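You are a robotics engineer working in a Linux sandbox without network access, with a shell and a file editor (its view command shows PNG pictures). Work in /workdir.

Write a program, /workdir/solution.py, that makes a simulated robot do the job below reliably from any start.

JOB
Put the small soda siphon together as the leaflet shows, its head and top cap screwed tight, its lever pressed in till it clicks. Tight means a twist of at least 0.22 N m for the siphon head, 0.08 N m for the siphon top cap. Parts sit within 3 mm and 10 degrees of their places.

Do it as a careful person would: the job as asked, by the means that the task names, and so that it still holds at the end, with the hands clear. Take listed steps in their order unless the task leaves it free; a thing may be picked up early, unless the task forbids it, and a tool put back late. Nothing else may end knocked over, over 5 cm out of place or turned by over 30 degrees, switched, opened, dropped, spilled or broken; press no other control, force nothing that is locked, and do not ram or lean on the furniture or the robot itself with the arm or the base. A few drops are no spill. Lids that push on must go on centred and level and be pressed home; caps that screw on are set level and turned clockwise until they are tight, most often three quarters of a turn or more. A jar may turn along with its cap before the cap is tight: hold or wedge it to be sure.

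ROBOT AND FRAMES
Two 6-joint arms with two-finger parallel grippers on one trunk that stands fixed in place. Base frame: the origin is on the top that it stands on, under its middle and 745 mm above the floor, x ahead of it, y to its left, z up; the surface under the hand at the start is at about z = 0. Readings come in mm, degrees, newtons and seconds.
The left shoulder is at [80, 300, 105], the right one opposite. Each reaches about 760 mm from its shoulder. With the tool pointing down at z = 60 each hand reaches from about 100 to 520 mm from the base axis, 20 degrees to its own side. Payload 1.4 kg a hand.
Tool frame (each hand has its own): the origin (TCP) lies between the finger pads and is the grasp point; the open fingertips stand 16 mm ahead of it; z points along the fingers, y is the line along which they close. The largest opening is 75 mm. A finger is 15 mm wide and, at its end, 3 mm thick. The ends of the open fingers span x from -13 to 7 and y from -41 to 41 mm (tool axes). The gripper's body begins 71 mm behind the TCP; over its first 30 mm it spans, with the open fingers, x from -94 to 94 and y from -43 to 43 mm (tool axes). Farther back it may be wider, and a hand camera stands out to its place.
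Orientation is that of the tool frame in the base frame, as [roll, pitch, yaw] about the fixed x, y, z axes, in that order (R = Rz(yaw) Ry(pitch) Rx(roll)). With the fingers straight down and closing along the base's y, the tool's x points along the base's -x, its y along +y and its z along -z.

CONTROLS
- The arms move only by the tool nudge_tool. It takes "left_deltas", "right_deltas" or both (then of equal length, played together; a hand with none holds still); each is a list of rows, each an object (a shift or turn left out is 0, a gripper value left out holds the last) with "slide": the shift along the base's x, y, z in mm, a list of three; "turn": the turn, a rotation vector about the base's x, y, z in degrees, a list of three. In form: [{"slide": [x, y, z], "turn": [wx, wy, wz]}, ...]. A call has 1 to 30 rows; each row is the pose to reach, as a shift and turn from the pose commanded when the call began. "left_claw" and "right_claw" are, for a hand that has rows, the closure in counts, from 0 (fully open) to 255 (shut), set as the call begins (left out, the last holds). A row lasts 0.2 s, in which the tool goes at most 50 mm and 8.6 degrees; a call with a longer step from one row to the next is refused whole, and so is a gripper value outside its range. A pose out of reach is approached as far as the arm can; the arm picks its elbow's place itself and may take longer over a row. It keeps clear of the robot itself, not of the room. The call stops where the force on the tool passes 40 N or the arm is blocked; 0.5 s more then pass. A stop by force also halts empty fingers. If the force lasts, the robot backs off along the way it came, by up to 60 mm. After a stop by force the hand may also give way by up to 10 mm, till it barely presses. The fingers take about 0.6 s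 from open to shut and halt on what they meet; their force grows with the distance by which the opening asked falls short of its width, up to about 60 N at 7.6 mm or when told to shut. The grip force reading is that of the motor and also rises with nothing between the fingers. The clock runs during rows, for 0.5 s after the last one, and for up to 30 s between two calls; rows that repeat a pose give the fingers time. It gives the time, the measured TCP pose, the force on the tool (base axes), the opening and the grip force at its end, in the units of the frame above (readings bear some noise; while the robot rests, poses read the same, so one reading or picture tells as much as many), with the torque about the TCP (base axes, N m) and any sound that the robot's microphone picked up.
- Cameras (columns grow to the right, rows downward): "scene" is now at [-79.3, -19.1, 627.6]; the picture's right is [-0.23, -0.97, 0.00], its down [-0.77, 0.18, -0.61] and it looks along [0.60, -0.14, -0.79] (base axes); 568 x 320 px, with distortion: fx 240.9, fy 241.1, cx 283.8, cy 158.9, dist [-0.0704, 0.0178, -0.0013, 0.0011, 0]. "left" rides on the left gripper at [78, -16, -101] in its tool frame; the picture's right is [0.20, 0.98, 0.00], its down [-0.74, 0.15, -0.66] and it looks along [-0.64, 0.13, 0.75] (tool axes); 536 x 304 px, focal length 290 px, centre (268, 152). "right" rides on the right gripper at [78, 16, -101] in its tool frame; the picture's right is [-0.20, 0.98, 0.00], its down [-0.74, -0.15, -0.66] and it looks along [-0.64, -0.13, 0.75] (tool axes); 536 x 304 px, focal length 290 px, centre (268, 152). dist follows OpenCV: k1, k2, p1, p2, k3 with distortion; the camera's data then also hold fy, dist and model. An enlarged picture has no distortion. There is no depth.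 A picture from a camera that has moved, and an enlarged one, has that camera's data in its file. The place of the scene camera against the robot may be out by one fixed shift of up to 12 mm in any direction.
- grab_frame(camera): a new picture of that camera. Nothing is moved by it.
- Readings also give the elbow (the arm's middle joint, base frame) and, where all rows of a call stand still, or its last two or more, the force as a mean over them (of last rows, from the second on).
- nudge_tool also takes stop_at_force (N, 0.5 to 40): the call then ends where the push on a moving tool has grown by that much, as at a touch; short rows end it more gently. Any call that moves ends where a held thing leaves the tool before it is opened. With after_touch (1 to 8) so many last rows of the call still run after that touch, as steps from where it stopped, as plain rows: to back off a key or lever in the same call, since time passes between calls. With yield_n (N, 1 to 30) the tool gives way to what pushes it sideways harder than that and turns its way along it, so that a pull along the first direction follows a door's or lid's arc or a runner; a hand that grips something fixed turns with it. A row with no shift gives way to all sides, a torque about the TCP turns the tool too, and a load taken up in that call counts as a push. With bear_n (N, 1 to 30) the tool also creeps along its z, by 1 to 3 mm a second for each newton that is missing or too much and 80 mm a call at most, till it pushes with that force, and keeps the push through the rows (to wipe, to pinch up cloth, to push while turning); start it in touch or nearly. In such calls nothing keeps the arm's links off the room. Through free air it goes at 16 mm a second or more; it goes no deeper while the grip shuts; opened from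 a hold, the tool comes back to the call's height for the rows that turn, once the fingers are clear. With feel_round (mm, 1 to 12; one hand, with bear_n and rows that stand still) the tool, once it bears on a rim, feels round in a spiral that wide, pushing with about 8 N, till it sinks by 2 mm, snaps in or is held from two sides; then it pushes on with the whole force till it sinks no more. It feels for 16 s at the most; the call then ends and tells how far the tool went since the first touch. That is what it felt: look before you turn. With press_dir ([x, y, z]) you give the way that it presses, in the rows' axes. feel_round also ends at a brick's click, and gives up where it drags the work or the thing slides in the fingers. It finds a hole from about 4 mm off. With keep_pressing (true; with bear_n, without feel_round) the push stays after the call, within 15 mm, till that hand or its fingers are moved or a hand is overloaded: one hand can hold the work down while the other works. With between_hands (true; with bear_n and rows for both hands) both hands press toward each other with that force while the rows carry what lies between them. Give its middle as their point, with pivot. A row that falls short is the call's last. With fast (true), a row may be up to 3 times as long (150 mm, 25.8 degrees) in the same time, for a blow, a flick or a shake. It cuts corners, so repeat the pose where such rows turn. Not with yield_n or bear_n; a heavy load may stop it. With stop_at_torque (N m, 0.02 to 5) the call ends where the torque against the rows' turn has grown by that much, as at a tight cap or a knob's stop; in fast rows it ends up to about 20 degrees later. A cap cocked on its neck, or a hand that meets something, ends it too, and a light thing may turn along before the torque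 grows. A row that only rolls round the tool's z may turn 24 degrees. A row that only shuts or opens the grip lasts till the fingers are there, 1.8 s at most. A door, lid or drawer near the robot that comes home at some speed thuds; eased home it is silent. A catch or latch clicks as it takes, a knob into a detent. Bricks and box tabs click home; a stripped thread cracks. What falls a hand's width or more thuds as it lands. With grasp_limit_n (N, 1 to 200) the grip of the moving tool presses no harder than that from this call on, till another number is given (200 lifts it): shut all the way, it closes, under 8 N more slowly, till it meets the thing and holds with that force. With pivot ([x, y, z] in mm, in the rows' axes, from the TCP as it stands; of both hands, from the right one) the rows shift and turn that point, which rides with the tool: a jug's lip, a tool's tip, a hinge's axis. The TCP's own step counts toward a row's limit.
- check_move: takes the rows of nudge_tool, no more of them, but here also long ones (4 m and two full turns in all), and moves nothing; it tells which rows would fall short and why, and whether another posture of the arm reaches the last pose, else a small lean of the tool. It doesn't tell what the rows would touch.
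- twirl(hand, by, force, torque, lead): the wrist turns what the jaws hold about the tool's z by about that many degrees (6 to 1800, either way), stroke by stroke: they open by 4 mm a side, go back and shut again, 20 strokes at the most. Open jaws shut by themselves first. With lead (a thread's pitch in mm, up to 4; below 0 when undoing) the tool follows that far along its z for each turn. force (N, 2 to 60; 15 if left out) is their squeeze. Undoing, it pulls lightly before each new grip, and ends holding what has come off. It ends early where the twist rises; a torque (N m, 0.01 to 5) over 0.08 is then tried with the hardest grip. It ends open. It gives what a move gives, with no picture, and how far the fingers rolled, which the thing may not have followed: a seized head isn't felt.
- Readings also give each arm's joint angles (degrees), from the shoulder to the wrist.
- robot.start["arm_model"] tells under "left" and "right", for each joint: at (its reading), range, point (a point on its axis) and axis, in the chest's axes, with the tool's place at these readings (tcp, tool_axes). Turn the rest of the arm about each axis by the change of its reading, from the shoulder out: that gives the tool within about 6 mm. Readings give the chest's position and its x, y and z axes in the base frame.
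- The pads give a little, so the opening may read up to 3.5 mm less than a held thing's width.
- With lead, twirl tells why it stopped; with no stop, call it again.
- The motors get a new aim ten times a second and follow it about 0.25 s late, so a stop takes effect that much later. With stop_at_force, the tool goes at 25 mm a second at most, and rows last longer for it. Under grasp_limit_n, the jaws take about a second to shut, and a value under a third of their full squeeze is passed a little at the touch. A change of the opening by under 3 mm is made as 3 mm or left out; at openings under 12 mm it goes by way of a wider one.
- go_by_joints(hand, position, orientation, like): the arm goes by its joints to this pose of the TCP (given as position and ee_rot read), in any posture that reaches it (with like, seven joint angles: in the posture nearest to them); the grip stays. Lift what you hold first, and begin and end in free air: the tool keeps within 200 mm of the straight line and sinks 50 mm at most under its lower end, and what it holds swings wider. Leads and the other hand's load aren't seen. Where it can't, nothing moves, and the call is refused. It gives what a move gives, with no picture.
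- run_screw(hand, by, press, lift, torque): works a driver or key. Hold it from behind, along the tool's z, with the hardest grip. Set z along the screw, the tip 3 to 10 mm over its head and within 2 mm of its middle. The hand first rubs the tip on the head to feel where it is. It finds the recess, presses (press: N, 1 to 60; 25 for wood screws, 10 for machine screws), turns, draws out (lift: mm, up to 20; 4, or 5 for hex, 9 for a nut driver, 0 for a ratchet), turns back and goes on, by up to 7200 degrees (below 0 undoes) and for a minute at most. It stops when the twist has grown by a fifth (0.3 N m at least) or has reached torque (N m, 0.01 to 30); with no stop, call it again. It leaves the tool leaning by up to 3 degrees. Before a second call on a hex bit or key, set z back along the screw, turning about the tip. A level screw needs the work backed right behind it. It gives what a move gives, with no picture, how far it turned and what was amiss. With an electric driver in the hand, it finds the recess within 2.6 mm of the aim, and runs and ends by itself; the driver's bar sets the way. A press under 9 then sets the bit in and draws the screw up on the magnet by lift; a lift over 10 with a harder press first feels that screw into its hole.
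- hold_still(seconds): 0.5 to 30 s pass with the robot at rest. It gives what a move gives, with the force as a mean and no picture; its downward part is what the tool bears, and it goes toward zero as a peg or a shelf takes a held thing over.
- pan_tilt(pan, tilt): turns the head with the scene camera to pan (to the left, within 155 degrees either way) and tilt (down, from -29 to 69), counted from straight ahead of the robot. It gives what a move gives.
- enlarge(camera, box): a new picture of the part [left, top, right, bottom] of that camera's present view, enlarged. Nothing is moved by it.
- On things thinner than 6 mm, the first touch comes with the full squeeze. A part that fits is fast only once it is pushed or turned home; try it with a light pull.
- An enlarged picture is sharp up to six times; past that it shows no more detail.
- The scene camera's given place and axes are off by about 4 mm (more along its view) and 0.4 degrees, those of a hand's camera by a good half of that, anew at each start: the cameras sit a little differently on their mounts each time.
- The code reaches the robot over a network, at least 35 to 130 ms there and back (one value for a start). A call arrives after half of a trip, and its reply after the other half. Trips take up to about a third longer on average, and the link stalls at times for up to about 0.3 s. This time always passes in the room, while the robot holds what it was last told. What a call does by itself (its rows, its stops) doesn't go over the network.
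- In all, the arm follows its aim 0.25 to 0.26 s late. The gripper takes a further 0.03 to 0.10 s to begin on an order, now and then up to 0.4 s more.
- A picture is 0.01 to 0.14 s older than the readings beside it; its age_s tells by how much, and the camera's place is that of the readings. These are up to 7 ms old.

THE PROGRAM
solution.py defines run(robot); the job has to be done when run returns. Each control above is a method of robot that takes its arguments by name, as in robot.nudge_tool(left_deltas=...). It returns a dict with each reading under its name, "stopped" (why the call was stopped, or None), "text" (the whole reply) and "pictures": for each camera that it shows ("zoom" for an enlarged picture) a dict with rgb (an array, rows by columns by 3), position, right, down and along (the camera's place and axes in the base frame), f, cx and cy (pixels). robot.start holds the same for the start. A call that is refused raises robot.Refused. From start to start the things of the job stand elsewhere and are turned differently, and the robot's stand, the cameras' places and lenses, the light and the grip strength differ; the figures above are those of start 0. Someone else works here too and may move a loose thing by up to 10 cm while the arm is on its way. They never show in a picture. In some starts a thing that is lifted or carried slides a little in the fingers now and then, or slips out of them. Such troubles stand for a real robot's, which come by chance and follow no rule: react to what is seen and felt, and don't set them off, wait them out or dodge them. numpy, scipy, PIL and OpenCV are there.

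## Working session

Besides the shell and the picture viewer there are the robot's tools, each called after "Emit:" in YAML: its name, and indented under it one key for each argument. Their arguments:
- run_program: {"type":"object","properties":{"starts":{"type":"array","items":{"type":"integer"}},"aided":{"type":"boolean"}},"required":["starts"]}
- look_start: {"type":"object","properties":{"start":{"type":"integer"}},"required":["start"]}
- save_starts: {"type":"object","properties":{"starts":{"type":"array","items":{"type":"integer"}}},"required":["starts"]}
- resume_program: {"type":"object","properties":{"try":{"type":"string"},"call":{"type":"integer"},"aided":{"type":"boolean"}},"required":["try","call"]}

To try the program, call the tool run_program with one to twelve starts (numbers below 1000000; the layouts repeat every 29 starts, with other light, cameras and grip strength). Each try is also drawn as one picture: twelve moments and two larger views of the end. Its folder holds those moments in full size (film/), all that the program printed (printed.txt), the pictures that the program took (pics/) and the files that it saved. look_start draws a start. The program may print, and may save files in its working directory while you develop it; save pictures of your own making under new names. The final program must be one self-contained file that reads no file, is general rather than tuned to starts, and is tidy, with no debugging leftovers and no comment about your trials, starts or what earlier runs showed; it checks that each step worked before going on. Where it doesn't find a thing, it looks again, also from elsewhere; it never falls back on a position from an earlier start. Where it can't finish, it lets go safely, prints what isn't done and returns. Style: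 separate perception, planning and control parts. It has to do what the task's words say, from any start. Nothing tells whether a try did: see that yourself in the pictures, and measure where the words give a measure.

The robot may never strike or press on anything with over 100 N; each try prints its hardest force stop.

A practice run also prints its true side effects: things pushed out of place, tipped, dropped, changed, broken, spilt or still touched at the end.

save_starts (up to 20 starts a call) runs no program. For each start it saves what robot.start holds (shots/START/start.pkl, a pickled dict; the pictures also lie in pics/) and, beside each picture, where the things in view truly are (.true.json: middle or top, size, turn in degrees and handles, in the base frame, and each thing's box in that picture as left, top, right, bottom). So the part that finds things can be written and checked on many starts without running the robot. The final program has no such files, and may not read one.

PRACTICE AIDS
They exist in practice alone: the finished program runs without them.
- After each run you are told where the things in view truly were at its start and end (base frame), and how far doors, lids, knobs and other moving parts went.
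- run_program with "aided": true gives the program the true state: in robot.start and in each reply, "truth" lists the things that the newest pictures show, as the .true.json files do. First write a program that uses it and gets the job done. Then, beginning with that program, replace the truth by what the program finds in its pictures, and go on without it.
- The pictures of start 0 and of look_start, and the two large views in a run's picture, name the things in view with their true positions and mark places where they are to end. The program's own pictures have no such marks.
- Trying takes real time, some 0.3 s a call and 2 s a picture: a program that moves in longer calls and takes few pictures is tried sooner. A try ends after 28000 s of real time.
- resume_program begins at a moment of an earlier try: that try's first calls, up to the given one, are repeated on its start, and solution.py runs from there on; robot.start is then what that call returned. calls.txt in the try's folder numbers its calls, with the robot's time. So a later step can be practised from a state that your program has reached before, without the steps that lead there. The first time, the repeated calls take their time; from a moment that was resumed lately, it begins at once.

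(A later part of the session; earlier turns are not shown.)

```bash
cd /workdir; cat src/h_plan.py
```

```text
# =====================================================================================
# Planning: grasps, postures and places
# =====================================================================================

TABLE = Planes([0, 0, 1, 0])
Option = collections.namedtuple('Option', 'merit hand plan')
Grasp = collections.namedtuple('Grasp', 'part tool lean dislike sequel', defaults=[None])


def best_first(options):
    return sorted(options, key=lambda option: -option.merit)


def top_merit(options):
    return max((option.merit for option in options), default=-99.0)


def wariness(tried, hand, T):
    """How much less a tool pose is worth because a hand has been tried near it before."""
    return 7 * sum(hand is earlier and np.all(np.less(gap(T, there), (40, 25))) for earlier, there in tried)


def grasp_pose(part, spin, lean):
    """The tool's pose in a part's frame."""
    rotation = hand_rotation(spin, lean)
    return pose(part.grip - rotation @ part.depth, rotation)


def fitting_grasps(thing):
    """Grasps by which a thing can be taken as it lies, and fitted. At a negative lean the hand's camera cannot watch that."""
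    up, found = thing.T[2, :3], []
    if thing.name == 'lever':
        spins = [(0, 0), (180, 0)]
    elif thing.standing:
        spins = [(spin - heading(thing.T[:3, 0]), 0) for spin in range(0, 360, 15)]
    else:
        spins = [(heading(up) + side + roll, abs(roll) / 3) for side in (0, 180) for roll in (0, 10, -10, 20, -20)]
    for way in [thing.part] + [way for way in SPARE_GRIPS if way.name == thing.name and way.leans]:
        if thing.standing:
            leans = [(lean, 1.5 * k + 8 * (way is not thing.part)) for k, lean in enumerate(way.leans)]
        else:
            leans = [(lean, abs(lean - 65) / 10) for lean in range(min(way.leans), 110, 8)]
        leans += [(-lean, dislike + (6 if thing.name in ('bottle', 'tube') else 25)) for lean, dislike in leans]
        found += [Grasp(way, grasp_pose(way, spin, lean), lean, dislike + more) for spin, more in spins for lean, dislike in leans]
    return [grasp for grasp in found if up @ grasp.tool[:3, 2] < -0.2]


def shifting_grasps(thing):
    """Grasps, spare ones too, by which a thing can at least be moved. Tilted ones reach into narrow places."""
    inward = thing.T[:3, :3].T
    along = inward[0 if thing.name == 'lever' else 2]
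    rolls = (0,) if thing.name == 'lever' or abs(along[2]) > 0.98 else (0, 10, -10, 20, -20)
    ways, found = [thing.part] + [way for way in SPARE_GRIPS if way.name == thing.name], []
    for way, yaw, roll in itertools.product(ways, range(0, 360, 15), rolls):
        turn = inward @ rot(along * roll) @ rot_z(heading(along) + yaw)
        if np.all(np.abs(turn[:, 1]) <= np.add(way.slant, 1e-6)):
            slopes = [(lean, 0) for lean in range(-72, 73, 8)]
            slopes += list(itertools.product(range(-36, 37, 8), (10, -10))) if len(rolls) == 1 and way is not thing.part else []
            for lean, tilt in slopes:
                R = turn @ rot_x(tilt) @ hand_rotation(0, lean)
                if angle_between(R[:, 2], -EZ) <= way.steepest:
                    place = way.grip - R @ way.depth + inward[:, 2] * way.opening * abs(tilt) / 130
                    found.append(Grasp(way, pose(place, R), lean, abs(roll) / 3 + abs(tilt) + 2 * (way is not thing.part)))
    return found


def dragging_grasps(thing, course):
    """Poses from which the shut fingers, tips at the table, push or draw a thing along a heading."""
    part, found = Part(thing.name, 0, (0, 0, 0), (0, 0, 0), 0, opening=3.0), []
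    fingers, own = hand_balls('left', part.opening), Balls(moved_balls(thing.T, thing.body.balls))
    for side, lean, tilt in itertools.product((90, -90), (-32, -24, -12, 0, 15, 30, 45), (-20, 0, 12, 24, 34)):
        T = pose(thing.centre * (1, 1, 0), rot(direction(course + 90) * tilt) @ hand_rotation(course + side, lean))
        T = shifted(T, -T[:3, :3] @ (0, 0, 14))
        balls = moved_balls(T, fingers)
        rise, backs = 2.0 - np.min(balls[:, 2] - balls[:, 3]), np.arange(10.0, 70, 2)
        room = own.distance(balls[:, :3] + rise * EZ - backs[:, None, None] * direction(course)) - balls[:, 3]
        for k in np.flatnonzero(room.min(1) > 3)[:1] if rise < 9 else ():
            tool, touch = shifted(T, rise * EZ - backs[k] * direction(course)), balls[np.argmin(room[k]), 2] + rise
            found.append(Grasp(part, inv(thing.T) @ tool, lean, abs(tilt + 5) / 4 + abs(lean) / 15 + touch / 2, direction(course) * 55))
    return found


def backed(T, distance):
    """A tool pose drawn back from what it grips, along its fingers and, near the table, a little upward."""
    return shifted(T, distance * unit((0.4 if T[2, 3] < 125 else 0.0) * EZ - T[:3, 2]))


def tipped(hand, rest, tilt):
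    """A resting pose of a hand's load, tilted to make the fingers steeper, and just clear of the table; or None if it hangs high."""
    if not tilt:
        return rest
    thing = hand.load
    T = pose(rotation=rot(tilt * unit(cross((rest @ inv(thing.in_hand))[:3, 2], -EZ)))) @ rest
    load, tool = moved_balls(T, thing.body.balls), moved_balls(T @ inv(thing.in_hand), hand_balls(hand.side, thing.part.opening))
    low, lowest = np.min(load[:, 2] - load[:, 3]), np.min(tool[:, 2] - tool[:, 3])
    return shifted(T, EZ * (4 - min(low, lowest))) if low - lowest < 22 else None


def swung(centre, A, B, t):
    """A pose between two others, on the way round an arm's base."""
    swing = heading(B[:3, 3] - centre) - heading(A[:3, 3] - centre)
    return turned(blend(A, turned(B, rot_z(-swing), centre), t), rot_z(t * swing), centre)


def slot_heading(world):
    return heading(world.bottle.T[:3, 0]) + 180


def in_reach(space, choices, least=4.0):
    """Those of some (tag, poses) that the arm can reach, as (tag, first posture, joint margin, gap to each obstacle)."""
    kept, margin = [], functools.partial(joint_margin, space.model.side)
    for tag, poses in choices:
        joints = list(itertools.takewhile(lambda q: margin(q) >= least, map(space.model.joints_for, poses)))
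        if len(joints) == len(poses):
            kept.append((tag, joints))
    if not kept:
        return []
    gaps = np.split(space.gaps(np.vstack([joints for _, joints in kept])), np.cumsum([len(joints) for _, joints in kept]))
    return [(tag, joints[0], min(map(margin, joints)), each.min(0)) for (tag, joints), each in zip(kept, gaps)]


def longest_run(values, free):
    labels, count = ndimage.label(free)
    return values[labels == 1 + np.argmax(np.bincount(labels)[1:])] if count else values[:0]


class Planner:
    """Chooses postures that the arms can reach and that keep clear of everything known."""

    def __init__(self, world, hands):
        self.world, self.hands = world, hands

    @property
    def site(self):
        return self.world.bottle.T[:3, 3] * (1, 1, 0)

    def space(self, hand, opening=None, ignore=(), busy=None):
        """What a hand, as it is or empty at an opening, must keep clear of: first the table, last any busy balls."""
        world = self.world
        obstacles = [(TABLE, 0), (world.ground, 8), (BASE_COLUMN[other(hand.side)], 5), (BASE_BLOCK[other(hand.side)], 23)]
        obstacles += [(solid, 10) for solid in TRUNK] + [(Planes(wall), 12) for wall in world.ground.walls]
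        obstacles += [(Balls(balls), margin) for balls, margin in world.obstacles(ignore)]
        if busy is not None:
            obstacles.append((Balls(busy), 8))
        return Space(hand.model, hand.balls() if opening is None else hand_balls(hand.side, opening), obstacles)

    def at_siphon(self, hand, part, opening):
        """The space of a hand that works on top of the siphon."""
        space = self.space(hand, opening, ('bottle', part.name))
        space.obstacles.append((Column(self.site, 35, 135), 0))
        return space

    def matings(self, hand, part, in_hand, spins=None):
        """Ways to bring a held part down on the siphon. The plan is the heading of the part's x and the tool's pose."""
        tools = [(spin, pose(self.site + part.release * EZ, rot_z(spin)) @ inv(in_hand))
                 for spin in (np.arange(0, 360, 10) + heading(in_hand[2, :3]) if spins is None else spins)]
        choices = [((spin, tool), [tool, shifted(tool, EZ * (part.gates[0] - part.release + 14)), backed(tool, 35)]) for spin, tool in tools]
        found = []
        for (spin, tool), _, margin, gaps in in_reach(self.at_siphon(hand, part, part.opening), choices):
            aside = abs(wrap(heading(tool[:3, 2] - tool[:3, 0]) - heading(tool[:3, 3] - ARM_BASE[hand.side])))
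            if gaps.min() > 4:
                found.append(Option(min(margin, 15) + min(gaps.min(), 20) / 2 - aside / 30, hand, (spin, tool)))
        return list(itertools.dropwhile(lambda option: not self.posts(hand, part, option.plan[1]), best_first(found)))

    def fittable(self, part):
        """Whether a hand could fit a part, with the siphon where it stands."""
        return any(self.matings(hand, part, inv(grasp_pose(part, 0, lean))) for hand in self.hands.values() for lean in part.leans)

    def posts(self, hand, part, tool, blind=None):
        """Lookouts from which the other hand can watch a hand bring a part down till its tool is at a pose."""
        joints = np.array([hand.model.joints_for(shifted(tool, EZ * z)) for z in np.linspace(0, part.gates[0] - part.release + 14, 4)])
        centres, radii = arm_balls(hand.model, joints, hand_balls(hand.side, part.width))
        busy = np.c_[centres.reshape(-1, 3), np.tile(radii, len(centres))]
        watcher, point = self.hands[other(hand.side)], self.site + EZ * (part.gates[0] + 3)
        return (self.lookouts(watcher, point, (30, 45, 60), (185, 215), 10, busy, blind)
                or self.lookouts(watcher, point, (30, 45, 60), (260,), 10, busy, blind))

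    def grips(self, thing, fitting=True):
        """Ways to pick a thing up from where it lies. The plan is a grasp."""
        found, candidates = [], (fitting_grasps if fitting else shifting_grasps)(thing)
        for hand, part in itertools.product(self.hands.values(), {grasp.part: None for grasp in candidates}):
            tools = [(grasp, thing.T @ grasp.tool) for grasp in candidates if grasp.part is part]
            choices = [(grasp, [T, backed(T, 25), backed(T, part.standoff), shifted(T, EZ * part.lift)]) for grasp, T in tools]
            for grasp, joints, margin, gaps in in_reach(self.space(hand, part.opening, (thing.name,)), choices):
                room = gaps[1:].min()
                if gaps[0] > -2.5 and room > -6:
                    merit = min(margin, 15) + np.interp(room, (-6, 1, 12, 30), (-25, 1, 14.4, 18)) + np.interp(gaps[0], (-2.5, -1, 1), (-12, -1, 1))
                    strain = abs(joints[5]) / 40 + max(0.0, outreach(hand.side, joints) - 560) / 15
                    found.append(Option(merit - grasp.dislike - strain, hand, grasp))
        return best_first(found)

    def picks(self, thing, spins=None):
        """The grips with which a thing can also be fitted, at any of some headings."""
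        found, onward = [], {}
        for merit, hand, grasp in self.grips(thing):
            key = hand.side, grasp.lean, spins and round(grasp.tool[0, 2], 2)
            if key not in onward:
                onward[key] = self.matings(hand, thing.part, inv(grasp.tool), spins)
            if onward[key]:
                found.append(Option(merit + onward[key][0].merit / 2, hand, grasp))
        return best_first(found)

    def room_at(self, thing, points):
        """The distance from some points to the table's edge or to anything but one thing."""
        others = Balls(np.vstack([ROBOT_BALLS] + [self.world.balls_of(one) for one in self.world.loose() if one is not thing]))
        return np.minimum(others.distance(points), self.world.ground.lookup(self.world.ground.inset, points) - 10)

    def free_places(self, thing):
        """Points of the table between the arms, each with the room that a thing has there."""
        points = np.array([(x, y, 0) for x in range(200, 461, 20) for y in range(-200, 201, 20)], float)
        return points, self.room_at(thing, points + 15 * EZ)

    def put_downs(self, hand, grasp, poses):
        """Those of some poses on the table at which a hand can let go of what it has grasped."""
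        part = grasp.part
        choices = [(T, [T @ grasp.tool, backed(T @ grasp.tool, part.standoff), shifted(T @ grasp.tool, EZ * part.lift)]) for T in poses]
        return best_first(Option(min(margin, 15) + min(gaps[1:].min(), 20) / 2, hand, T) for T, _, margin, gaps
                          in in_reach(self.space(hand, part.opening, (part.name,)), choices) if gaps[0] > -1.5 and gaps[1:].min() > 5)

    def riddances(self, hand):
        """Poses at which a hand can let go of its load: handy ones on the table, or else ones from which it topples into these."""
        thing = hand.load
        body, grasp = thing.body, Grasp(thing.part, inv(thing.in_hand), 0, 0)
        points, room = self.free_places(thing)
        order = np.argsort(np.linalg.norm(points - (290, 0, 0), axis=1) / 5 - np.minimum(room, 130))
        for tilt, rest in itertools.product(range(0, 100, 10), body.handy):
            rolls = range(0, 360, 30) if body.round and abs(rest[2, 2]) < 0.99 else (0,)
            poses = [tipped(hand, rest @ pose(rotation=rot_z(roll)), tilt) for roll in rolls]
            poses = [pose(rotation=rot_z(yaw)) @ T for T in poses if T is not None for yaw in range(0, 360, 20)]
            for place in points[order[:60:6]]:
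                placed = [shifted(T, (place - apply(T, body.centre)) * (1, 1, 0)) for T in poses]
                placed = [T for T in placed if self.room_at(thing, apply(T, body.balls[:, :3])).min() > 25]
                found = self.put_downs(hand, grasp, placed)
                if found:
                    return found
        return []

    def turnovers(self, thing):
        """Grips with which a thing can be turned over, the farther the better."""
        return best_first(option._replace(merit=option.merit - angle_between(option.plan.tool[:3, 2], -EZ) / 2 - (option.plan.lean < 0) * 3)
                          for option in self.grips(thing, fitting=False))

    def drags(self, thing):
        """Ways to move a thing that cannot be gripped to where it has more room. The grasp's sequel is the hand's stroke."""
        def ease(move):
            world = self.world.supposing(thing.name, shifted(thing.T, move))
            grips, point = Planner(world, self.hands).grips(world.things[thing.name], fitting=False), thing.centre + move
            room = min(self.room_at(thing, point[None])[0], 90) - max(380, min(norm(point - base) for base in ARM_BASE.values())) / 2
            return room / 3 + (min(grips[0].merit, 25) if grips else -25)

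        found, now = [], ease(np.zeros(3))
        for course in range(0, 360, 15):
            clear = self.room_at(thing, thing.centre + np.outer((25, 50), direction(course))).min() > min(thing.body.radius, self.room_at(thing, thing.centre[None])[0] - 5)
            gain = ease(50 * direction(course)) - now if clear else 0
            grasps = dragging_grasps(thing, course) if gain > 4 else []
            choices = [(grasp, [T, backed(T, 25), backed(T, 50), shifted(T, grasp.sequel / 2), shifted(T, grasp.sequel), backed(shifted(T, grasp.sequel), 50)])
                       for grasp, T in ((grasp, thing.T @ grasp.tool) for grasp in grasps)]
            for hand in self.hands.values():
                found += [Option(gain / 2 + min(margin, 10) + min(gaps[1:].min(), 12) * 1.5 - grasp.dislike, hand, grasp)
                          for grasp, _, margin, gaps in in_reach(self.space(hand, 3.0, (thing.name,)), choices) if gaps[1:].min() > -2]
        return best_first(found)

    def resettings(self, thing):
        """Grips with which a thing can be set down elsewhere, to be picked better. The grasp's sequel is its new pose."""
        points, room = self.free_places(thing)
        order = np.argsort(np.linalg.norm(points - (300, 0, 0), axis=1) / 5 - np.minimum(room, 130))
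        places = [points[order[0]]] + [points[k] for k in order[:100] if norm(points[k] - points[order[0]]) > 120][:1]
        grips = self.grips(thing, fitting=False)
        grips = [grip for hand in self.hands.values() for grip in [one for one in grips if one.hand is hand][:4]]
        found = []
        for place, turn in itertools.product(places, range(0, 360, 30)):
            T = shifted(turned(thing.T, rot_z(turn), thing.centre), (place - thing.centre) * (1, 1, 0))
            ways = [(grip, way) for grip in grips for way in self.put_downs(grip.hand, grip.plan, [T])]
            world = self.world.supposing(thing.name, T)
            for after in Planner(world, self.hands).picks(world.things[thing.name])[:1] if ways else []:
                found += [Option(grip.merit + way.merit / 2 + after.merit, grip.hand, grip.plan._replace(sequel=T)) for grip, way in ways]
        return best_first(found)

    def carries(self, site):
        """Grips with which the bottle can be carried low to a site. The grasp's sequel is the list of its poses on the way."""
        bottle, found, beside = self.world.bottle, [], unit(cross(EZ, site - self.site))
        for merit, hand, grasp in [grip for grip in self.grips(bottle) if grip.plan.part is bottle.part or not self.world.fitted][:24]:
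            space, base = self.space(hand, grasp.part.width, ('bottle',)), ARM_BASE[hand.side]
            space.hand = np.vstack([space.hand, moved_balls(inv(grasp.tool), self.world.own_balls(bottle))])
            needed = np.minimum(space.gaps(hand.model.joints_for(bottle.T @ grasp.tool))[0] - 2, 8)
            swing = heading(site - base) - heading(self.site - base)
            turns = swing + np.array(sorted(range(-90, 91, 15), key=abs))
            ends = self.put_downs(hand, grasp, [pose(site, rot_z(turn) @ bottle.T[:3, :3]) for turn in turns])
            for height, bow, end in itertools.product((bottle.part.lift, 65), (0, 50, -50, 100, -100), ends[:3]):
                route = [shifted(swung(base, bottle.T, end.plan, t), 4 * t * (1 - t) * bow * beside + height * EZ)
                         for t in np.linspace(0, 1, 3 + int((norm(site - self.site) + abs(swing) + abs(bow)) / 25))]
                if any(np.all(gaps > needed) for *_, gaps in in_reach(space, [(None, [T @ grasp.tool for T in route])])):
                    found.append(Option(merit + end.merit / 2 - height / 8 - abs(bow) / 50, hand, grasp._replace(sequel=route)))
                    break
            if len(found) >= 6:
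                break
        return best_first(found)

    def prospects(self, site):
        """How well the rest of the job would go with the bottle at a site."""
        world = self.world.supposing('bottle', pose(site, self.world.bottle.T[:3, :3]))
        planner, merits = Planner(world, self.hands), []
        for name in ORDER:
            thing = world.things[name]
            if name not in world.fitted and thing.T is not None:
                options = planner.picks(thing)
                merit = options[0].merit if options else -20
                if merit < 18:
                    merit = max([merit] + [min(18, option.merit) for option in planner.grips(thing, fitting=False)[:1]])
                merits.append(merit)
                thing.T = None
            if name == 'head':
                merits += [option.merit for option in planner.screwings(thing.part)[:1]] or [-40]
        return float(np.minimum(merits, 30).sum() - 30 * len(merits) - max(0.0, norm(site - (310, 0, 0)) - 100) / 8)

    def best_site(self):
        """The place for the bottle at which the job should go best. It may be the present one."""
        best = self.prospects(self.site) + 4, self.site
        for site in self.sites()[:10]:
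            if best[0] > -3:
                break
            merit = self.prospects(site)
            if merit > best[0] and self.carries(site):
                best = merit, site
        return best[1]

    def sites(self):
        """Places for the bottle between the two arms, the likeliest first."""
        points, room = self.free_places(self.world.bottle)
        merits = np.minimum(room, 120) - np.hypot(points[:, 0] - 310, 1.3 * points[:, 1]) / 2 - np.linalg.norm(points - self.site, axis=1) / 20
        found = []
        for k in np.argsort(-merits):
            if room[k] > 50 and all(norm(points[k] - site) > 35 for site in found):
                found.append(points[k])
        return found

    def turning_pose(self, part, height, yaw):
        return pose(self.site + height * EZ) @ grasp_pose(part, yaw, 45)

    def sweeps(self, hand, part):
        """The headings, in clockwise order, at which a hand can grip a part on the siphon to turn it, and its postures there."""
        yaws = heading(self.site - ARM_BASE[hand.side]) + np.arange(110, -111, -5)
        choices = [(k, [self.turning_pose(part, part.seat, yaw), backed(self.turning_pose(part, part.release, yaw), 35)]) for k, yaw in enumerate(yaws)]
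        free, postures = np.zeros(len(yaws), bool), np.zeros((len(yaws), 6))
        for k, joints, _, gaps in in_reach(self.at_siphon(hand, part, part.opening), choices, 6.0):
            free[k], postures[k] = gaps.min() > 8, joints
        run = longest_run(np.arange(len(yaws)), free)
        return yaws[run], postures[run]

    def screwings(self, part):
        """Ways for one hand to turn a part while the other holds the bottle. The plan is the holder's pose and the headings."""
        found = []
        for hand in self.hands.values():
            holder = self.hands[other(hand.side)]
            yaws, postures = self.sweeps(hand, part)
            if len(yaws) < 8:
                continue
            centres, radii = arm_balls(hand.model, postures, hand_balls(hand.side, part.opening))
            holds = [pose(self.site + 114 * EZ - R @ (0, 0, 9), R) for R in (hand_rotation(yaw, 85) for yaw in range(-180, 180, 10))]
            for hold, joints, margin, gaps in in_reach(self.space(holder, 75, ('bottle', part.name)), [(T, [T, backed(T, 28), backed(T, 60)]) for T in holds]):
                if gaps[0] > 0 and gaps[1:].min() > 3:
                    arm = arm_balls(holder.model, joints, hand_balls(holder.side, 75))
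                    run = longest_run(yaws, (Balls(np.c_[arm[0][0], arm[1]]).distance(centres) - radii).min(1) > 10)
                    if len(run) >= 8:
                        spare = max(0, len(run) - 23) // 2
                        merit = min(len(run), 25) * 0.6 + min(margin, 15) * 0.6 + min(gaps[1:].min(), 16) / 2
                        found.append(Option(merit, hand, (hold, run[spare], run[-1 - spare])))
        return best_first(found)

    def rests(self, hand, shun=None):
        """A posture out of the way, also of some balls to be shunned."""
        outward = 1 if hand.side == 'left' else -1
        postures = np.array([(outward * swing, *rest) for swing in (0, 25, 50, 80, -20) for rest in TUCKED[:3]], float)
        clearance = self.space(hand, busy=shun).gaps(postures)[:, :-1].min(1)
        return postures[np.argmax(np.minimum(clearance, 45) - 0.7 * np.arange(len(postures)))]

    def vantages(self, hand):
        """Free postures all round an arm's base from which its camera looks down on the table."""
        bends = itertools.product((-25, -10, 5, 25), (60, 85, 105, 118, 128), (83,), (-25, 0, 25), range(-90, 91, 45))
        bends = [bend for bend in bends if 115 < forward(hand.side, (0, *bend))[2, 3] < 330]
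        postures = np.array([(swing, *bend) for bend in bends for swing in range(-140, 141, 20)], float)
        gaps = self.space(hand, 75).gaps(postures)
        return postures[(gaps[:, :-1].min(1) > 25) & (gaps[:, -1] > 5)]

    def lookouts(self, hand, point, leans, distances, least, busy=None, blind=None):
        """Postures from which a hand's camera sees a point past a busy arm and, if one is given, across a blind direction."""
        choices = []
        for yaw, lean, distance in itertools.product(range(-180, 180, 15), leans, distances):
            rotation, sight = hand_rotation(yaw, lean), hand_rotation(yaw, lean + 24)[:, 2]
            choices.append(((yaw, lean, distance, sight), [pose(point - distance * sight - rotation @ (78, 0, -101), rotation)]))
        screens = [self.world.balls_of(thing) for thing in self.world.loose() if norm((thing.centre - point)[:2]) > 30]
        screen = Balls(np.vstack([ROBOT_BALLS] + screens + ([] if busy is None else [busy])))
        found = []
        for (yaw, lean, distance, sight), joints, margin, gaps in in_reach(self.space(hand, 75, busy=busy), choices):
            if gaps[:-1].min() > least and gaps[-1] > 5:
                clear = screen.distance(point - np.linspace(25, distance, 14)[:, None] * sight).min()
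                across = 0 if blind is None else 30 * abs(math.sin(math.radians(yaw - blind)))
                merit = across + min(gaps[:-1].min() - least, 20) / 3 + min(margin, 10) / 2 + min(clear, 12)
                found.append(Option(merit - distance / 15 - abs(lean - np.mean(leans)) / 10 - abs(joints[5]) / 40, hand, joints))
        return best_first(found)
```

```bash
cd /workdir; cat src/k_hand.py src/c_parts.py
```

```text
# =====================================================================================
# Control: the link to the robot and the two hands
# =====================================================================================

class Trouble(Exception):
    """A step has gone wrong. It can be tried again after a new look."""


class Link:
    """The robot's tools, and the newest readings that they gave."""

    def __init__(self, robot):
        self.robot, self.heard = robot, []
        self.note(robot.start)

    def note(self, reply):
        self.readings = reply
        self.poses = {side: read_pose(side, reply) for side in SIDES}

    def call(self, tool, **arguments):
        try:
            reply = getattr(self.robot, tool)(**arguments)
        except self.robot.Refused as refusal:
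            raise Trouble(f'{tool} was refused: {refusal}') from None
        if 'clock' in reply:
            self.note(reply)
            reply['stopped'] = reply['stopped'] or next((line for line in reply['text'].splitlines() if 'out of reach' in line), None)
        if reply.get('heard'):
            self.heard.append(reply['heard'])
        return reply


def eased(costs):
    """Indices into a path, whose steps cost so many rows each, for rows that start and end gently."""
    total = np.cumsum(np.r_[0.0, costs])
    count = 1
    while True:
        k = np.arange(count) + 0.75
        rates = np.minimum(1.0, np.minimum(k, k[::-1]) / 2.0)
        if rates.sum() >= total[-1]:
            return np.interp(np.cumsum(rates) / rates.sum() * total[-1], total + 1e-9 * np.arange(len(total)), np.arange(len(total)))
        count += 1


class Hand:
    """An arm with its gripper. Poses are true ones, as far as the calibration knows; the aim is the joints' command."""

    PLAY = 0.11

    def __init__(self, link, model):
        self.link, self.model, self.side = link, model, model.side
        self.aim = self.read
        self.play = 0.0
        self.claw = 0
        self.load, self.width = None, 0.0
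        self.push, self.push_point, self.twist = np.zeros(3), np.zeros(3), 0.0

    @property
    def read(self):
        return inverse(self.side, self.link.poses[self.side])

    @property
    def joints(self):
        return self.read + (self.play, 0, 0, 0, 0, 0)

    @property
    def pose(self):
        return self.model.true_pose(self.joints)

    @property
    def opening(self):
        return self.link.readings[self.side + '_grip_width']

    @property
    def idle(self):
        return self.load is None and self.claw < 255

    @property
    def force(self):
        return np.array(self.link.readings[self.side + '_contact_force'], float)

    @property
    def torque(self):
        return np.array(self.link.readings[self.side + '_wrist_torque'], float)

    @property
    def lag(self):
        """How far the TCP is from where its aim should hold it: large where something is in the way."""
        return self.link.poses[self.side][:3, 3] - forward(self.side, self.aim - self.lead(self.read))[:3, 3]

    @property
    def hindrance(self):
        """How much of the lag is more than friction accounts for."""
        return norm(self.lag) - 7 - max(0.0, outreach(self.side, self.aim) - 400) / 25

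    @property
    def strain(self):
        """How far the joints trail their aim, beyond what the hand's push accounts for."""
        return self.aim - self.joints - self.lead(self.joints)

    def lead(self, joints):
        """How far the aim must be ahead of the soft joints for the hand's push and its twist about the upright."""
        if not self.push.any() and not self.twist:
            return np.zeros(6)
        return levers(self.side, joints, self.push_point) @ np.r_[self.push, 0, 0, self.twist] / JOINT_SPRING

    def exert(self, up=0.0, point=(0, 0, 0), twist=0.0):
        """From the next move on, push upward with so many newtons at a point of the tool's frame, and twist."""
        self.push, self.push_point, self.twist = up * EZ, np.array(point, float), twist

    def effort(self, point=(0, 0, 0), twisting=False):
        """The force with which a point of the tool's frame pushes on the room, and the twist, by the strain of the joints."""
        A = levers(self.side, self.read, point)[:, [0, 1, 2, 5] if twisting else [0, 1, 2]]
        strain = (self.aim - self.read) * JOINT_SPRING
        return np.linalg.lstsq(A / JOINT_FRICTION[:, None], strain / JOINT_FRICTION, rcond=None)[0]

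    def balls(self, bare=False):
        """The balls of the hand and, unless it is taken bare, of its load."""
        own = hand_balls(self.side, self.opening)
        return own if bare or self.load is None else np.vstack([own, moved_balls(self.load.in_hand, self.load.body.balls)])

    def arm_balls(self, joints=None, bare=False):
        """The balls of the whole arm as it stands, or in some postures."""
        centres, radii = arm_balls(self.model, self.joints if joints is None else joints, self.balls(bare))
        return np.c_[centres.reshape(-1, 3), np.tile(radii, len(centres))]

    def joints_for(self, T, give=1.0):
        """The posture for a pose. A joint that would pass its limit by no more than so many degrees stays there."""
        joints = self.model.joints_for(T)
        if joint_margin(self.side, joints) < -give:
            raise Trouble(f'the {self.side} hand cannot reach its goal')
        return np.clip(joints, JOINT_LOW[self.side] - 1, JOINT_HIGH[self.side] + 1)

    def send(self, aims, **options):
        """One call, with a row for each aim. Gives the reply."""
        start, before = forward(self.side, self.aim), self.read[0]
        rows = [{'slide': (T[:3, 3] - start[:3, 3]).tolist(), 'turn': rotvec(T[:3, :3] @ start[:3, :3].T).tolist()}
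                for T in (forward(self.side, aim) for aim in aims)]
        reply = self.link.call('nudge_tool', **{self.side + '_deltas': rows}, **options)
        for swing in np.diff([before] + [aim[0] + before - self.aim[0] for aim in aims[:-1]] + [self.read[0]]):
            self.play = float(np.clip(self.play - swing, -self.PLAY, self.PLAY))
        self.aim = self.read if reply['stopped'] or 'bear_n' in options else aims[-1]
        return reply

    def follow(self, path, speed=36.0, turn=7.5, **options):
        """Run through a dense path of aims at so many millimetres and degrees a row. Gives why it stopped, or None."""
        path = np.array(path)
        poses = [forward(self.side, aim) for aim in path]
        costs = np.array([max(np.divide(gap(a, b), (speed, turn))) for a, b in zip(poses, poses[1:])])
        costs = np.maximum(costs, np.abs(np.diff(path, axis=0)).max(1) / 10.0)
        calls = math.ceil(costs.sum() / 24 + 1e-6)
        ends = np.minimum(np.searchsorted(np.cumsum(costs), costs.sum() * np.arange(1, calls + 1) / calls) + 1, len(costs))
        for first, last in zip(np.r_[0, ends[:-1]], ends):
            at = first + eased(costs[first:last])
            stopped = self.send(np.stack([np.interp(at, np.arange(len(path)), q) for q in path.T], 1), **options)['stopped']
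            if stopped:
                return stopped
        return None

    def require(self, stopped):
        if stopped:
            raise Trouble(f'the {self.side} hand was stopped: {stopped}')

    def travel(self, corners, speed=36.0):
        """Follow a planned path through free air."""
        path = np.vstack([between_joints(a, b, 8.0)[1:] for a, b in zip(corners, corners[1:])])
        self.require(self.follow([self.aim] + [joints + self.lead(joints) for joints in path], speed))
        if self.hindrance > 2:
            self.send([self.aim])
        if self.hindrance > 2:
            self.aim = self.read
            raise Trouble(f'the {self.side} hand fell short of its goal')

    def sweep(self, poses, keep_lag=False, give=1.0, **options):
        """Go through closely spaced poses. The joints' present lag is kept, or fades out."""
        lag = self.strain
        fade = np.ones(len(poses)) if keep_lag else np.linspace(1, 0, len(poses) + 1)[1:]
        path = [self.joints_for(T, give) for T in poses]
        return self.follow([self.aim] + [q + self.lead(q) + lag * share for q, share in zip(path, fade)], **options)

    def line(self, goal, speed=12.0, keep_lag=False):
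        """Go straight to a pose, or as nearly as the joints' limits allow."""
        start = self.pose
        count = 1 + int(max(np.divide(gap(start, goal), (5.0, 2.0))))
        self.require(self.sweep([blend(start, goal, (k + 1) / count) for k in range(count)], keep_lag, 8.0, speed=speed, turn=5.0))

    def miss(self, goal, point=(0, 0, 0)):
        """From a point of the tool's frame to where it would be with the hand at the goal."""
        return apply(goal, point) - apply(self.pose, point)

    def reach(self, goal, point=(0, 0, 0), across=0.6, rise=1.0, speed=12.0):
        """Go to a pose in a straight line, and creep till a point of the tool's frame is that near to its place.
        The joints stick and slip, so their lag is averaged over the tries, and the later tries ask for less."""
        joints, trim = self.joints_for(goal), 0.0
        if max(np.divide(gap(self.pose, goal), (4.0, 2.0))) > 1:
            self.line(goal, speed)
        for attempt in range(18):
            miss = self.miss(goal, point)
            if max(norm(miss[:2]) / across, abs(miss[2]) / rise, gap(self.pose, goal)[1] / 0.9) < max(1.0, attempt / 8):
                return
            if self.hindrance > 0:
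                self.line(self.pose)
                break
            trim = (trim + self.strain) / 2
            self.require(self.send([joints + self.lead(joints) + trim + 0.3 * (joints - self.joints)])['stopped'])
        if norm(self.miss(goal, point)) > 4:
            raise Trouble(f'the {self.side} hand is held back')

    def set_claw(self, counts, **options):
        self.claw = counts
        return self.send([self.aim], **{self.side + '_claw': counts}, **options)

    def relax(self, keep_weight=False):
        """Stop pushing, and stay."""
        if not (keep_weight and self.load):
            self.exert()
        self.line(self.pose, 8.0)

    def open(self, width=75.0):
        self.load = None
        self.exert()
        counts = round(255 * (1 - width / 75.0))
        if counts != self.claw:
            self.set_claw(counts, grasp_limit_n=200)

    def pinch(self, width):
        """Bring the fingers to an opening, as for a soft thing that any set force would crush."""
        self.open(width)
        self.send([self.aim])

    def close(self, force):
        """Shut the fingers with that force, and wait till they rest. Gives the opening."""
        self.set_claw(255, grasp_limit_n=force)
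        for _ in range(4):
            before = self.opening
            self.send([self.aim])
            if abs(self.opening - before) < 0.5:
                break
        return self.opening


# =====================================================================================
# The parts. Each has its origin at its foot and z upward, as it sits in the siphon
# =====================================================================================

def _spout(*body):
    """The parts of the head that are not round: the spout and, opposite it, the slot for the lever."""
    course = [(14, 0, 25.5), (41.25, 0, 28.6), (46.25, 0, 26.7), (55.05, 0, 12.1)]
    spout = [rod(a, b, 4.65, end) for a, b, end in zip(course, course[1:], (0, 0, 1))]
    lines = [[(-12.6, -3.1, 46), (-12.6, 3.1, 46)]]
    for y in (-3.1, 3.1):
        lines += [[(-12.6, y, 46), (-12.6, y, 59)], [(-12.6, y, 59), (-8, y, 59)]]
    return Shape(list(body) + spout, (0, 0, 35), box(-20, -4, -3.1, 3.1, 46, 70) if body else None, lines)


def _lever():
    ring = Lathe([(3.1, 0, 0), (7, 0, 1), (7, 5, 1), (3.7, 5, 0.5), (3.1, 4.4, 1)])
    ends = [[(x, -6.7, 0.1), (x, 6.7, 0.1), (x, 6.7, top), (x, -6.7, top)] for x, top in ((20.7, 9.1), (58.8, 13.4))]
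    return Shape([ring, box(6, 21, -2.45, 2.45, 0, 5), Block(*ends, 0.6)], (22, 0, 4))


_HUB = Lathe([(0, 25, 0), (15.3, 25, 0), (15.3, 1.2, 1), (16.3, 0, 0.6), (20, 0, 1), (20, 30, 1), (13, 33, 0.7),
              (13, 59, 1), (8.7, 59, 0.8), (8, 58, 0.4), (8, 34, 0), (0, 34, 0)])
SHAPES = {
    'bottle': Shape([Lathe([(0, 0, 0), (31, 0, 0.3), (33, 3, 0), (33, 121, 0), (28.8, 137, 0), (14.1, 156.6, 0), (14.1, 172, 0),
                            (14.9, 172, 1), (14.9, 183.5, 0.7), (14.3, 185, 0.5), (9.3, 185, 0.4), (9, 160, 0), (0, 160, 0)])],
                    (0, 0, 178)),
    'seal': Shape([Lathe([(4.5, 0, 0), (8.5, 0, 1), (8.5, 6, 0), (14, 6, 1), (14, 11, 1), (5.6, 11, 0.7), (4.5, 10, 1)])], (0, 0, 8)),
    'tube': Shape([Lathe([(0, 0, 0), (2.8, 0, 1), (4, 4, 0), (4, 165, 0), (10.8, 165, 1), (10.8, 168, 1), (6, 168, 0.5), (6, 175, 0.5),
                          (5, 176, 0.5), (0, 176, 0)])], (0, 0, 168)),
    'head': _spout(_HUB),
    'hub': Shape([_HUB], (0, 0, 35)),
    'spout': Group([(_spout(), np.eye(4))], [(_spout(_HUB), np.eye(4))], (0, 0, 35)),
    'plunger': Shape([Lathe([(0, 0, 0), (6.8, 0, 1), (6.8, 3, 0), (7, 3, 1), (7, 12.2, 1), (2.55, 12.2, 0.5), (2.55, 37.1, 0.5),
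                             (1.7, 38, 0.5), (0, 38, 0)])], (0, 0, 15)),
    'lever': _lever(),
    'spring': Shape([Coil(5.3, 0.75, [(0, 0.75), (0.75, 1.05), (5.2, 13.95), (5.95, 14.25)])], (0, 0, 7.5)),
    'spring hull': Shape([Lathe([(0, 0, 0), (6, 0, 0), (6, 15, 0), (0, 15, 0)])], (0, 0, 7.5)),
    'cap': Shape([Lathe([(0, 0, 0), (17, 0, 1), (17, 23.2, 1), (12, 25.7, 0), (6, 27.4, 0), (0, 28, 0)])], (0, 0, 14)),
    'stand': Shape([Lathe([(0, 0, 0), (40, 0, 1), (40, 10, 0.5), (38, 12, 0.5), (21, 12, 0.5), (21, 50, 1), (5, 50, 0.5)])], (0, 0, 25)),
}


def finger_shape(opening, edges=False):
    """Both fingers in the tool's frame: as a cover for what lies behind them, or with the edges that their camera sees."""
    solids, lines = [], []
    for s in (-1, 1):
        def at(x, out, z):
            return x, s * (opening / 2 + out), z

        def section(back, z, inner, outer):
            return [at(back, inner, z), at(6.3, inner, z), at(6.3, outer, z), at(back, outer, z)]
        if edges:
            outer = [at(5.85, 2.75, 14.3), at(5.85, 7.5, -12.2), at(5.9, 25.1, -54.3), at(5.9, 25.1, -62.2)]
            lines += list(zip(outer, outer[1:]))
            if opening > 40:
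                lines += [(at(5.85, -0.4, 14.3), at(-7.7, 0, 14.3)), (at(-7.7, 0, 14.3), at(-42, 1.65, -25.7))]
        else:
            middle = section(-31, -12, 0.5, 8.2)
            solids += [Block(section(-7.7, 15, -0.4, 3.2), middle, 0), Block(middle, section(-75, -62, 2.5, 29), 0)]
    return Shape(solids or [box(0, 1, 0, 1, -200, -199, 0)], (0, 0, -5), lines=lines)


def _stack(radius, low, high, step=None):
    heights = np.linspace(low, high, max(2, int((high - low) / (step or 0.8 * radius)) + 2))
    return [(0, 0, z, radius) for z in heights]


def _wreath(radius, size, z, count=8):
    return [(*(radius - size) * direction(360 * k / count)[:2], z, size) for k in range(count)]


def _rest(height, tilt=0.0, roll=0.0):
    return pose((0, 0, height), rot_y(tilt) @ rot_z(roll))


class Body:
    """How a thing looks and lies: the balls that cover it, its tint against the table, its area in view and its resting poses.
    The first of these are the usual ones; from the awkward last ones it cannot be picked up for fitting."""

    def __init__(self, name, balls, tint, area, rests, centre, usual=1, awkward=0):
        self.name, self.shape, self.balls = name, SHAPES[name], np.array(balls, float)
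        self.tint, self.area, self.rests, self.centre = np.array(tint), area, rests, np.array(centre, float)
        self.usual, self.unusual = rests[:usual], rests[usual:]
        self.handy = self.unusual if name == 'tube' else rests[:len(rests) - awkward]
        self.round = name not in ('head', 'lever')
        self.radius = float(np.max(np.linalg.norm(self.balls[:, :3] - self.centre, axis=1) + self.balls[:, 3]))


BODIES = {body.name: body for body in [
    Body('bottle', _stack(34, 30, 118, 15) + _wreath(34, 12, 11) + [(0, 0, 140, 22)] + _stack(15.5, 160, 172) + _wreath(15.5, 6, 180, 6),
         tint=(-1.0, 0.14), area=8000, rests=[_rest(0)], centre=(0, 0, 80)),
    Body('stand', _wreath(40, 7, 6, 16) + _wreath(28, 9, 6) + _wreath(21, 10, 22, 6) + _wreath(21, 10, 42, 6),
         tint=(0.42, 0.07), area=4500, rests=[_rest(0)], centre=(0, 0, 18)),
    Body('tube', _stack(4.5, 4.5, 160, 8) + [(0, 0, 167, 11)],
         tint=(-0.17, 0), area=1500, rests=[_rest(12), _rest(3.8, 87.6)], centre=(0, 0, 100)),
    Body('head', _wreath(20.5, 9, 8) + _wreath(20.5, 9, 23) + _stack(13.5, 36, 47) + _wreath(13.5, 5, 55, 6)
         + [(26, 0, 26.5, 5), (35, 0, 27.5, 5), (44, 0, 28, 5), (49, 0, 22, 5), (53.5, 0, 14.5, 5.5)],
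         tint=(-0.25, 0), area=2000, centre=(3, 0, 25), usual=4, awkward=1,
         rests=[_rest(26.5, 103.6, 69), _rest(26.5, 103.6, -69), _rest(20, 89.5, 73), _rest(20, 89.5, -73), _rest(0), _rest(59, 180)]),
    Body('cap', _wreath(17.3, 8, 7.5) + _wreath(17.3, 8, 18) + [(0, 0, 17, 11)],
         tint=(0.8, -0.44), area=1200, rests=[_rest(0), _rest(17, 90), _rest(28, 180)], centre=(0, 0, 14), awkward=1),
    Body('lever', _wreath(7.2, 3, 2.5, 5) + [(11, 0, 2.5, 3.5), (17, 0, 2.5, 3.5)] + [(x, 0, 6.5, 7.5) for x in (26, 35, 44, 54)],
         tint=(0.8, -0.44), area=750, centre=(31, 0, 6), awkward=3,
         rests=[_rest(0), _rest(6.9, 90, 90), _rest(6.9, 90, -90), _rest(6.7, 173.6, 180)]),
    Body('seal', _wreath(14, 4, 7.5) + [(0, 0, 5.5, 5.5)],
         tint=(0.77, -0.21), area=550, rests=[_rest(0), _rest(14, 90), _rest(11, 180)], centre=(0, 0, 7), awkward=2),
    Body('plunger', [(0, 0, 6.5, 7.5)] + _stack(3, 15, 35, 5),
         tint=(0.97, 0.3), area=300, rests=[_rest(0), _rest(7, 90), _rest(9, 100)], centre=(0, 0, 13)),
    Body('spring', _wreath(7, 2.5, 2.5, 6) + _wreath(7, 2.5, 7.5, 6) + _wreath(7, 2.5, 12.5, 6),
         tint=(-0.2, 0), area=170, rests=[_rest(0), _rest(6, 90)], centre=(0, 0, 7.5)),
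]}


class Part:
    """How a part is handled. Its grip point meets the tool's point depth. Heights are those of its foot on the standing
    bottle: where it sits in the end, the narrow gates that it passes on the way down, and where it is let go.
    The fingers may point so steeply against its axis, and close along a line with so much of its x, y and z."""

    def __init__(self, name, width, grip, depth, squeeze, leans=(), seat=0.0, gates=(), release=0.0, **more):
        self.name, self.body = name, BODIES[name]
        self.width, self.grip, self.depth = width, np.array(grip, float), np.array(depth, float)
        self.squeeze, self.leans, self.seat, self.gates, self.release = squeeze, leans, seat, gates, release
        self.opening = more.get('opening', min(75.0, width + 22.0))
        self.standoff, self.lift = more.get('standoff', 50.0), more.get('lift', 25.0)
        self.steepest, self.slant = more.get('steepest', 110), more.get('slant', (1, 1, 0.05))
        self.weight, self.leeway = more.get('weight', 0.0), more.get('leeway', 2.0)
        self.pitch, self.firm = more.get('pitch', 0.0), more.get('firm', 0.0)


PARTS = {part.name: part for part in [
    Part('bottle', 66, (0, 0, 106), (-1, 0, 5), 50, (60, 68, 76), weight=3.8, standoff=70, lift=20),
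    Part('seal', 28, (0, 0, 9.2), (2, 0, 12.5), 15, (26, 32, 38), seat=179, gates=(185,), release=181.5),
    Part('tube', 21.6, (0, 0, 166.5), (0, 0, 9), 30, (70, 76, 64), seat=25, gates=(190,), release=35, lift=60, leeway=12),
    Part('head', 26, (0, 0, 49), (-1, 0, 8), 58, (40, 50, 60), seat=172.5, gates=(201, 190), release=181, weight=0.7, pitch=3, firm=0.25, opening=44),
    Part('plunger', 5.1, (0, 0, 33.5), (1, 0, 10.5), 20, (36, 41, 47), seat=205, gates=(231.5,), release=209),
    Part('lever', 13.2, (30, 0, 8), (1, 0, 12), 45, (36, 41, 47), seat=218, gates=(243, 231.5), release=222, slant=(0.05, 1, 0.05)),
    Part('spring', 12, (0, 0, 12), (1.5, 0, 11.5), 12, (36, 41, 47), seat=223, gates=(243,), release=227),
    Part('cap', 34, (0, 0, 21), (-1, 0, 7), 20, (38, 44, 52), seat=224, gates=(243, 231.5), release=228.5, pitch=1.5, firm=0.19, opening=50),
]}
SPARE_GRIPS = [
    Part('bottle', 29.8, (0, 0, 175), (-1, 0, 6), 50, (45, 30, 60, 15), weight=3.8, lift=20),
    Part('seal', 28, (0, 0, 6), (2, 0, 12.5), 15, opening=40, steepest=180),
    *[Part('tube', 8, (0, 0, z), (1, 0, 11), 30, opening=24, steepest=180) for z in (60, 105, 150)],
    Part('head', 40, (0, 0, 9), (-1, 0, 8), 45, opening=58, steepest=180, weight=0.7),
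    Part('plunger', 14, (0, 0, 7), (1, 0, 11), 20, opening=26, steepest=180),
    Part('lever', 14, (0, 0, 4), (1, 0, 13), 30, opening=25, slant=(0.3, 1, 0.15)),
    Part('lever', 12.5, (45, 0, 6), (1, 0, 12), 45, opening=26, steepest=180, slant=(0.05, 1, 1)),
    Part('lever', 5, (11, 0, 2.5), (1, 0, 13), 30, opening=20, steepest=180, slant=(0.05, 1, 1)),
    Part('lever', 59, (26, 0, 3), (1, 0, 13), 20, opening=75, steepest=180, slant=(1, 0.05, 0.15)),
    Part('spring', 12, (0, 0, 9), (1.5, 0, 11.5), 12, opening=23, steepest=180),
    Part('cap', 34, (0, 0, 10), (-1, 0, 9), 20, opening=46, steepest=180),
]
COVERED = {'head': ('seal', 'tube'), 'cap': ('plunger', 'spring')}
WITH_PLAY = {'lever': 'lever', 'spring': 'spring hull'}
ORDER = ('seal', 'tube', 'head', 'plunger', 'lever', 'spring', 'cap')
```

```bash
cd /workdir; cat o.sh; grep -n "STEP 8" runs/071_start43/out.txt; awk '/STEP 8/{f=1} f' runs/071_start43/out.txt | cut -c1-170 | head -150
```

```text
# o.sh [run] : condensed out.txt
d=/workdir/runs/$1; [ -n "$1" -a -d "$d" ] || d=$(ls -d /workdir/runs/${1:-}* | tail -1)
cut -c1-${W:-170} $d/out.txt | grep -v "single\|# [0-9]* siphon\|examine\|gone \[\]\|mount"
260:===== STEP 8 put the spring in place: call 508 clock 681.2 real 657 cpu 62
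===== STEP 8 put the spring in place: call 508 clock 681.2 real 657 cpu 62
  # 127 sight spring 0.66 n279 [ 86.21 137.32   0.14] axis [-0.85 -0.79]
approach spring right 25 merit 44 lean 36 [ 83.47  16.41 113.41  12.05 -16.17 -18.19]
  # 128 sight spring 0.07 n300 [ 83.53 166.53   0.61] axis [-4.38 -1.79]
Trouble: the spring is not where it was
  gone ['spring']
  # 129 examine spring c0.89 0.29 n151 [-90.2    5.03   0.01] axis [0.01 0.29]
  # 130 examine spring c0.00 0.16 n88 [ 364.02 -201.08    0.07] axis [ 0.03 -0.04]
  # 131 examine spring c0.83 0.19 n78 [-95.73 -38.48   0.  ] axis [0.04 0.23]
  # 132 examine spring c0.00 0.17 n92 [169.59 -76.84  -0.05] axis [-0.01 -0.13]
  STOPPED 526 right hand out of reach, approached as far as the arm can: row 14 (row 14: the arm would meet the robot's body; short by 10.0 mm and 2.0 degrees)
Trouble: the right hand was stopped: right hand out of reach, approached as far as the arm can: row 14 (row 14: the arm would meet the robot's body; short by 10.0 mm and 
  gone []
  # 133 sight spring 0.10 n290 [-96.    11.89   0.02] axis [ 1.75 -1.22]
Trouble: the spring is not where it was
  gone ['spring']
  # 134 examine spring c1.00 0.29 n150 [-92.04   4.96   0.01] axis [-0.05  0.23]
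  # 135 examine spring c0.98 0.17 n92 [-94.48 -38.29   0.01] axis [-0.1   0.24]
Trouble: the right hand fell short of its goal
  gone []
  # 136 examine spring c1.00 0.29 n147 [-91.99   4.91   0.  ] axis [-0.32  0.14]
  # 137 examine spring c1.00 0.20 n96 [-93.82 -38.61   0.  ] axis [ 0.16 -0.07]
  # 138 examine spring c1.00 0.30 n152 [-91.97   4.95   0.  ] axis [-0.14  0.38]
  # 139 examine spring c0.83 0.22 n81 [-95.48 -38.76   0.  ] axis [-0.1   0.13]
  # 140 examine spring c1.00 0.51 n253 [49.89 43.79  0.2 ] axis [1.13 0.67]
  # 141 sight spring 0.60 n237 [50.34 40.3  -0.11] axis [0.77 1.28]
  # 142 sight spring 0.57 n344 [50.67 40.27 -0.15] axis [1.36 1.23]
approach spring left 61 merit 75 lean 48 [-72.78 -15.01 148.08  19.58  42.69  55.53]
  # 143 sight spring 0.55 n372 [51.07 40.98 -1.04] axis [-0.56 -0.39]
  # 144 sight spring 0.59 n368 [50.87 41.3  -1.25] axis [ 0.45 -0.06]
  STOPPED 582 left hand out of reach, approached as far as the arm can: row 3 (row 3: the arm would meet the robot's body; short by 4.0 mm and 1.0 degrees)
Trouble: the left hand was stopped: left hand out of reach, approached as far as the arm can: row 3 (row 3: the arm would meet the robot's body; short by 4.0 mm and 1.0 d
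  gone ['spring']
  # 145 examine spring c1.00 0.30 n147 [-92.01   4.94   0.01] axis [-0.36  0.37]
  # 146 examine spring c0.22 0.12 n84 [397.77 612.46  -0.  ] axis [-0.    0.02]
  # 147 examine spring c0.00 0.26 n109 [232.34 330.73   5.89] axis [ 34.81 -45.51]
  # 148 examine spring c0.84 0.18 n85 [-94.98 -38.32   0.  ] axis [-0.1   0.25]
  # 149 examine spring c0.36 0.35 n224 [ 115.53 -449.35    2.48] axis [ 0.13 -0.87]
  # 150 examine spring c1.00 0.28 n150 [-91.95   4.94   0.01] axis [-0.24  0.24]
  # 151 examine spring c1.00 0.19 n94 [-94.1 -38.7   0. ] axis [ 0.06 -0.05]
  # 152 examine spring c0.63 0.09 n204 [341.93   9.15  -0.1 ] axis [-0.06 -0.13]
  # 153 examine spring c0.59 0.19 n213 [401.2  -12.74   6.09] axis [-51.01 -26.08]
  # 154 examine spring c1.00 0.63 n315 [50.84 37.39 -0.4 ] axis [-0.01  0.04]
  # 155 examine spring c0.98 0.40 n125 [  92.46 -608.24    6.85] axis [ -0.4  -57.29]
  # 156 examine spring c0.67 0.32 n180 [ 102.56 -484.2     1.17] axis [ 0.54 -0.59]
  # 157 sight spring 0.36 n163 [ 117.43 -621.7     6.6 ] axis [-50.1   27.79]
Trouble: there is no way to grip the spring
  gone []
Trouble: there is no way to grip the spring
  gone []
Trouble: there is no way to grip the spring
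Not done: put the spring in place; put the cap in place; screw the cap tight; take the hands clear
```

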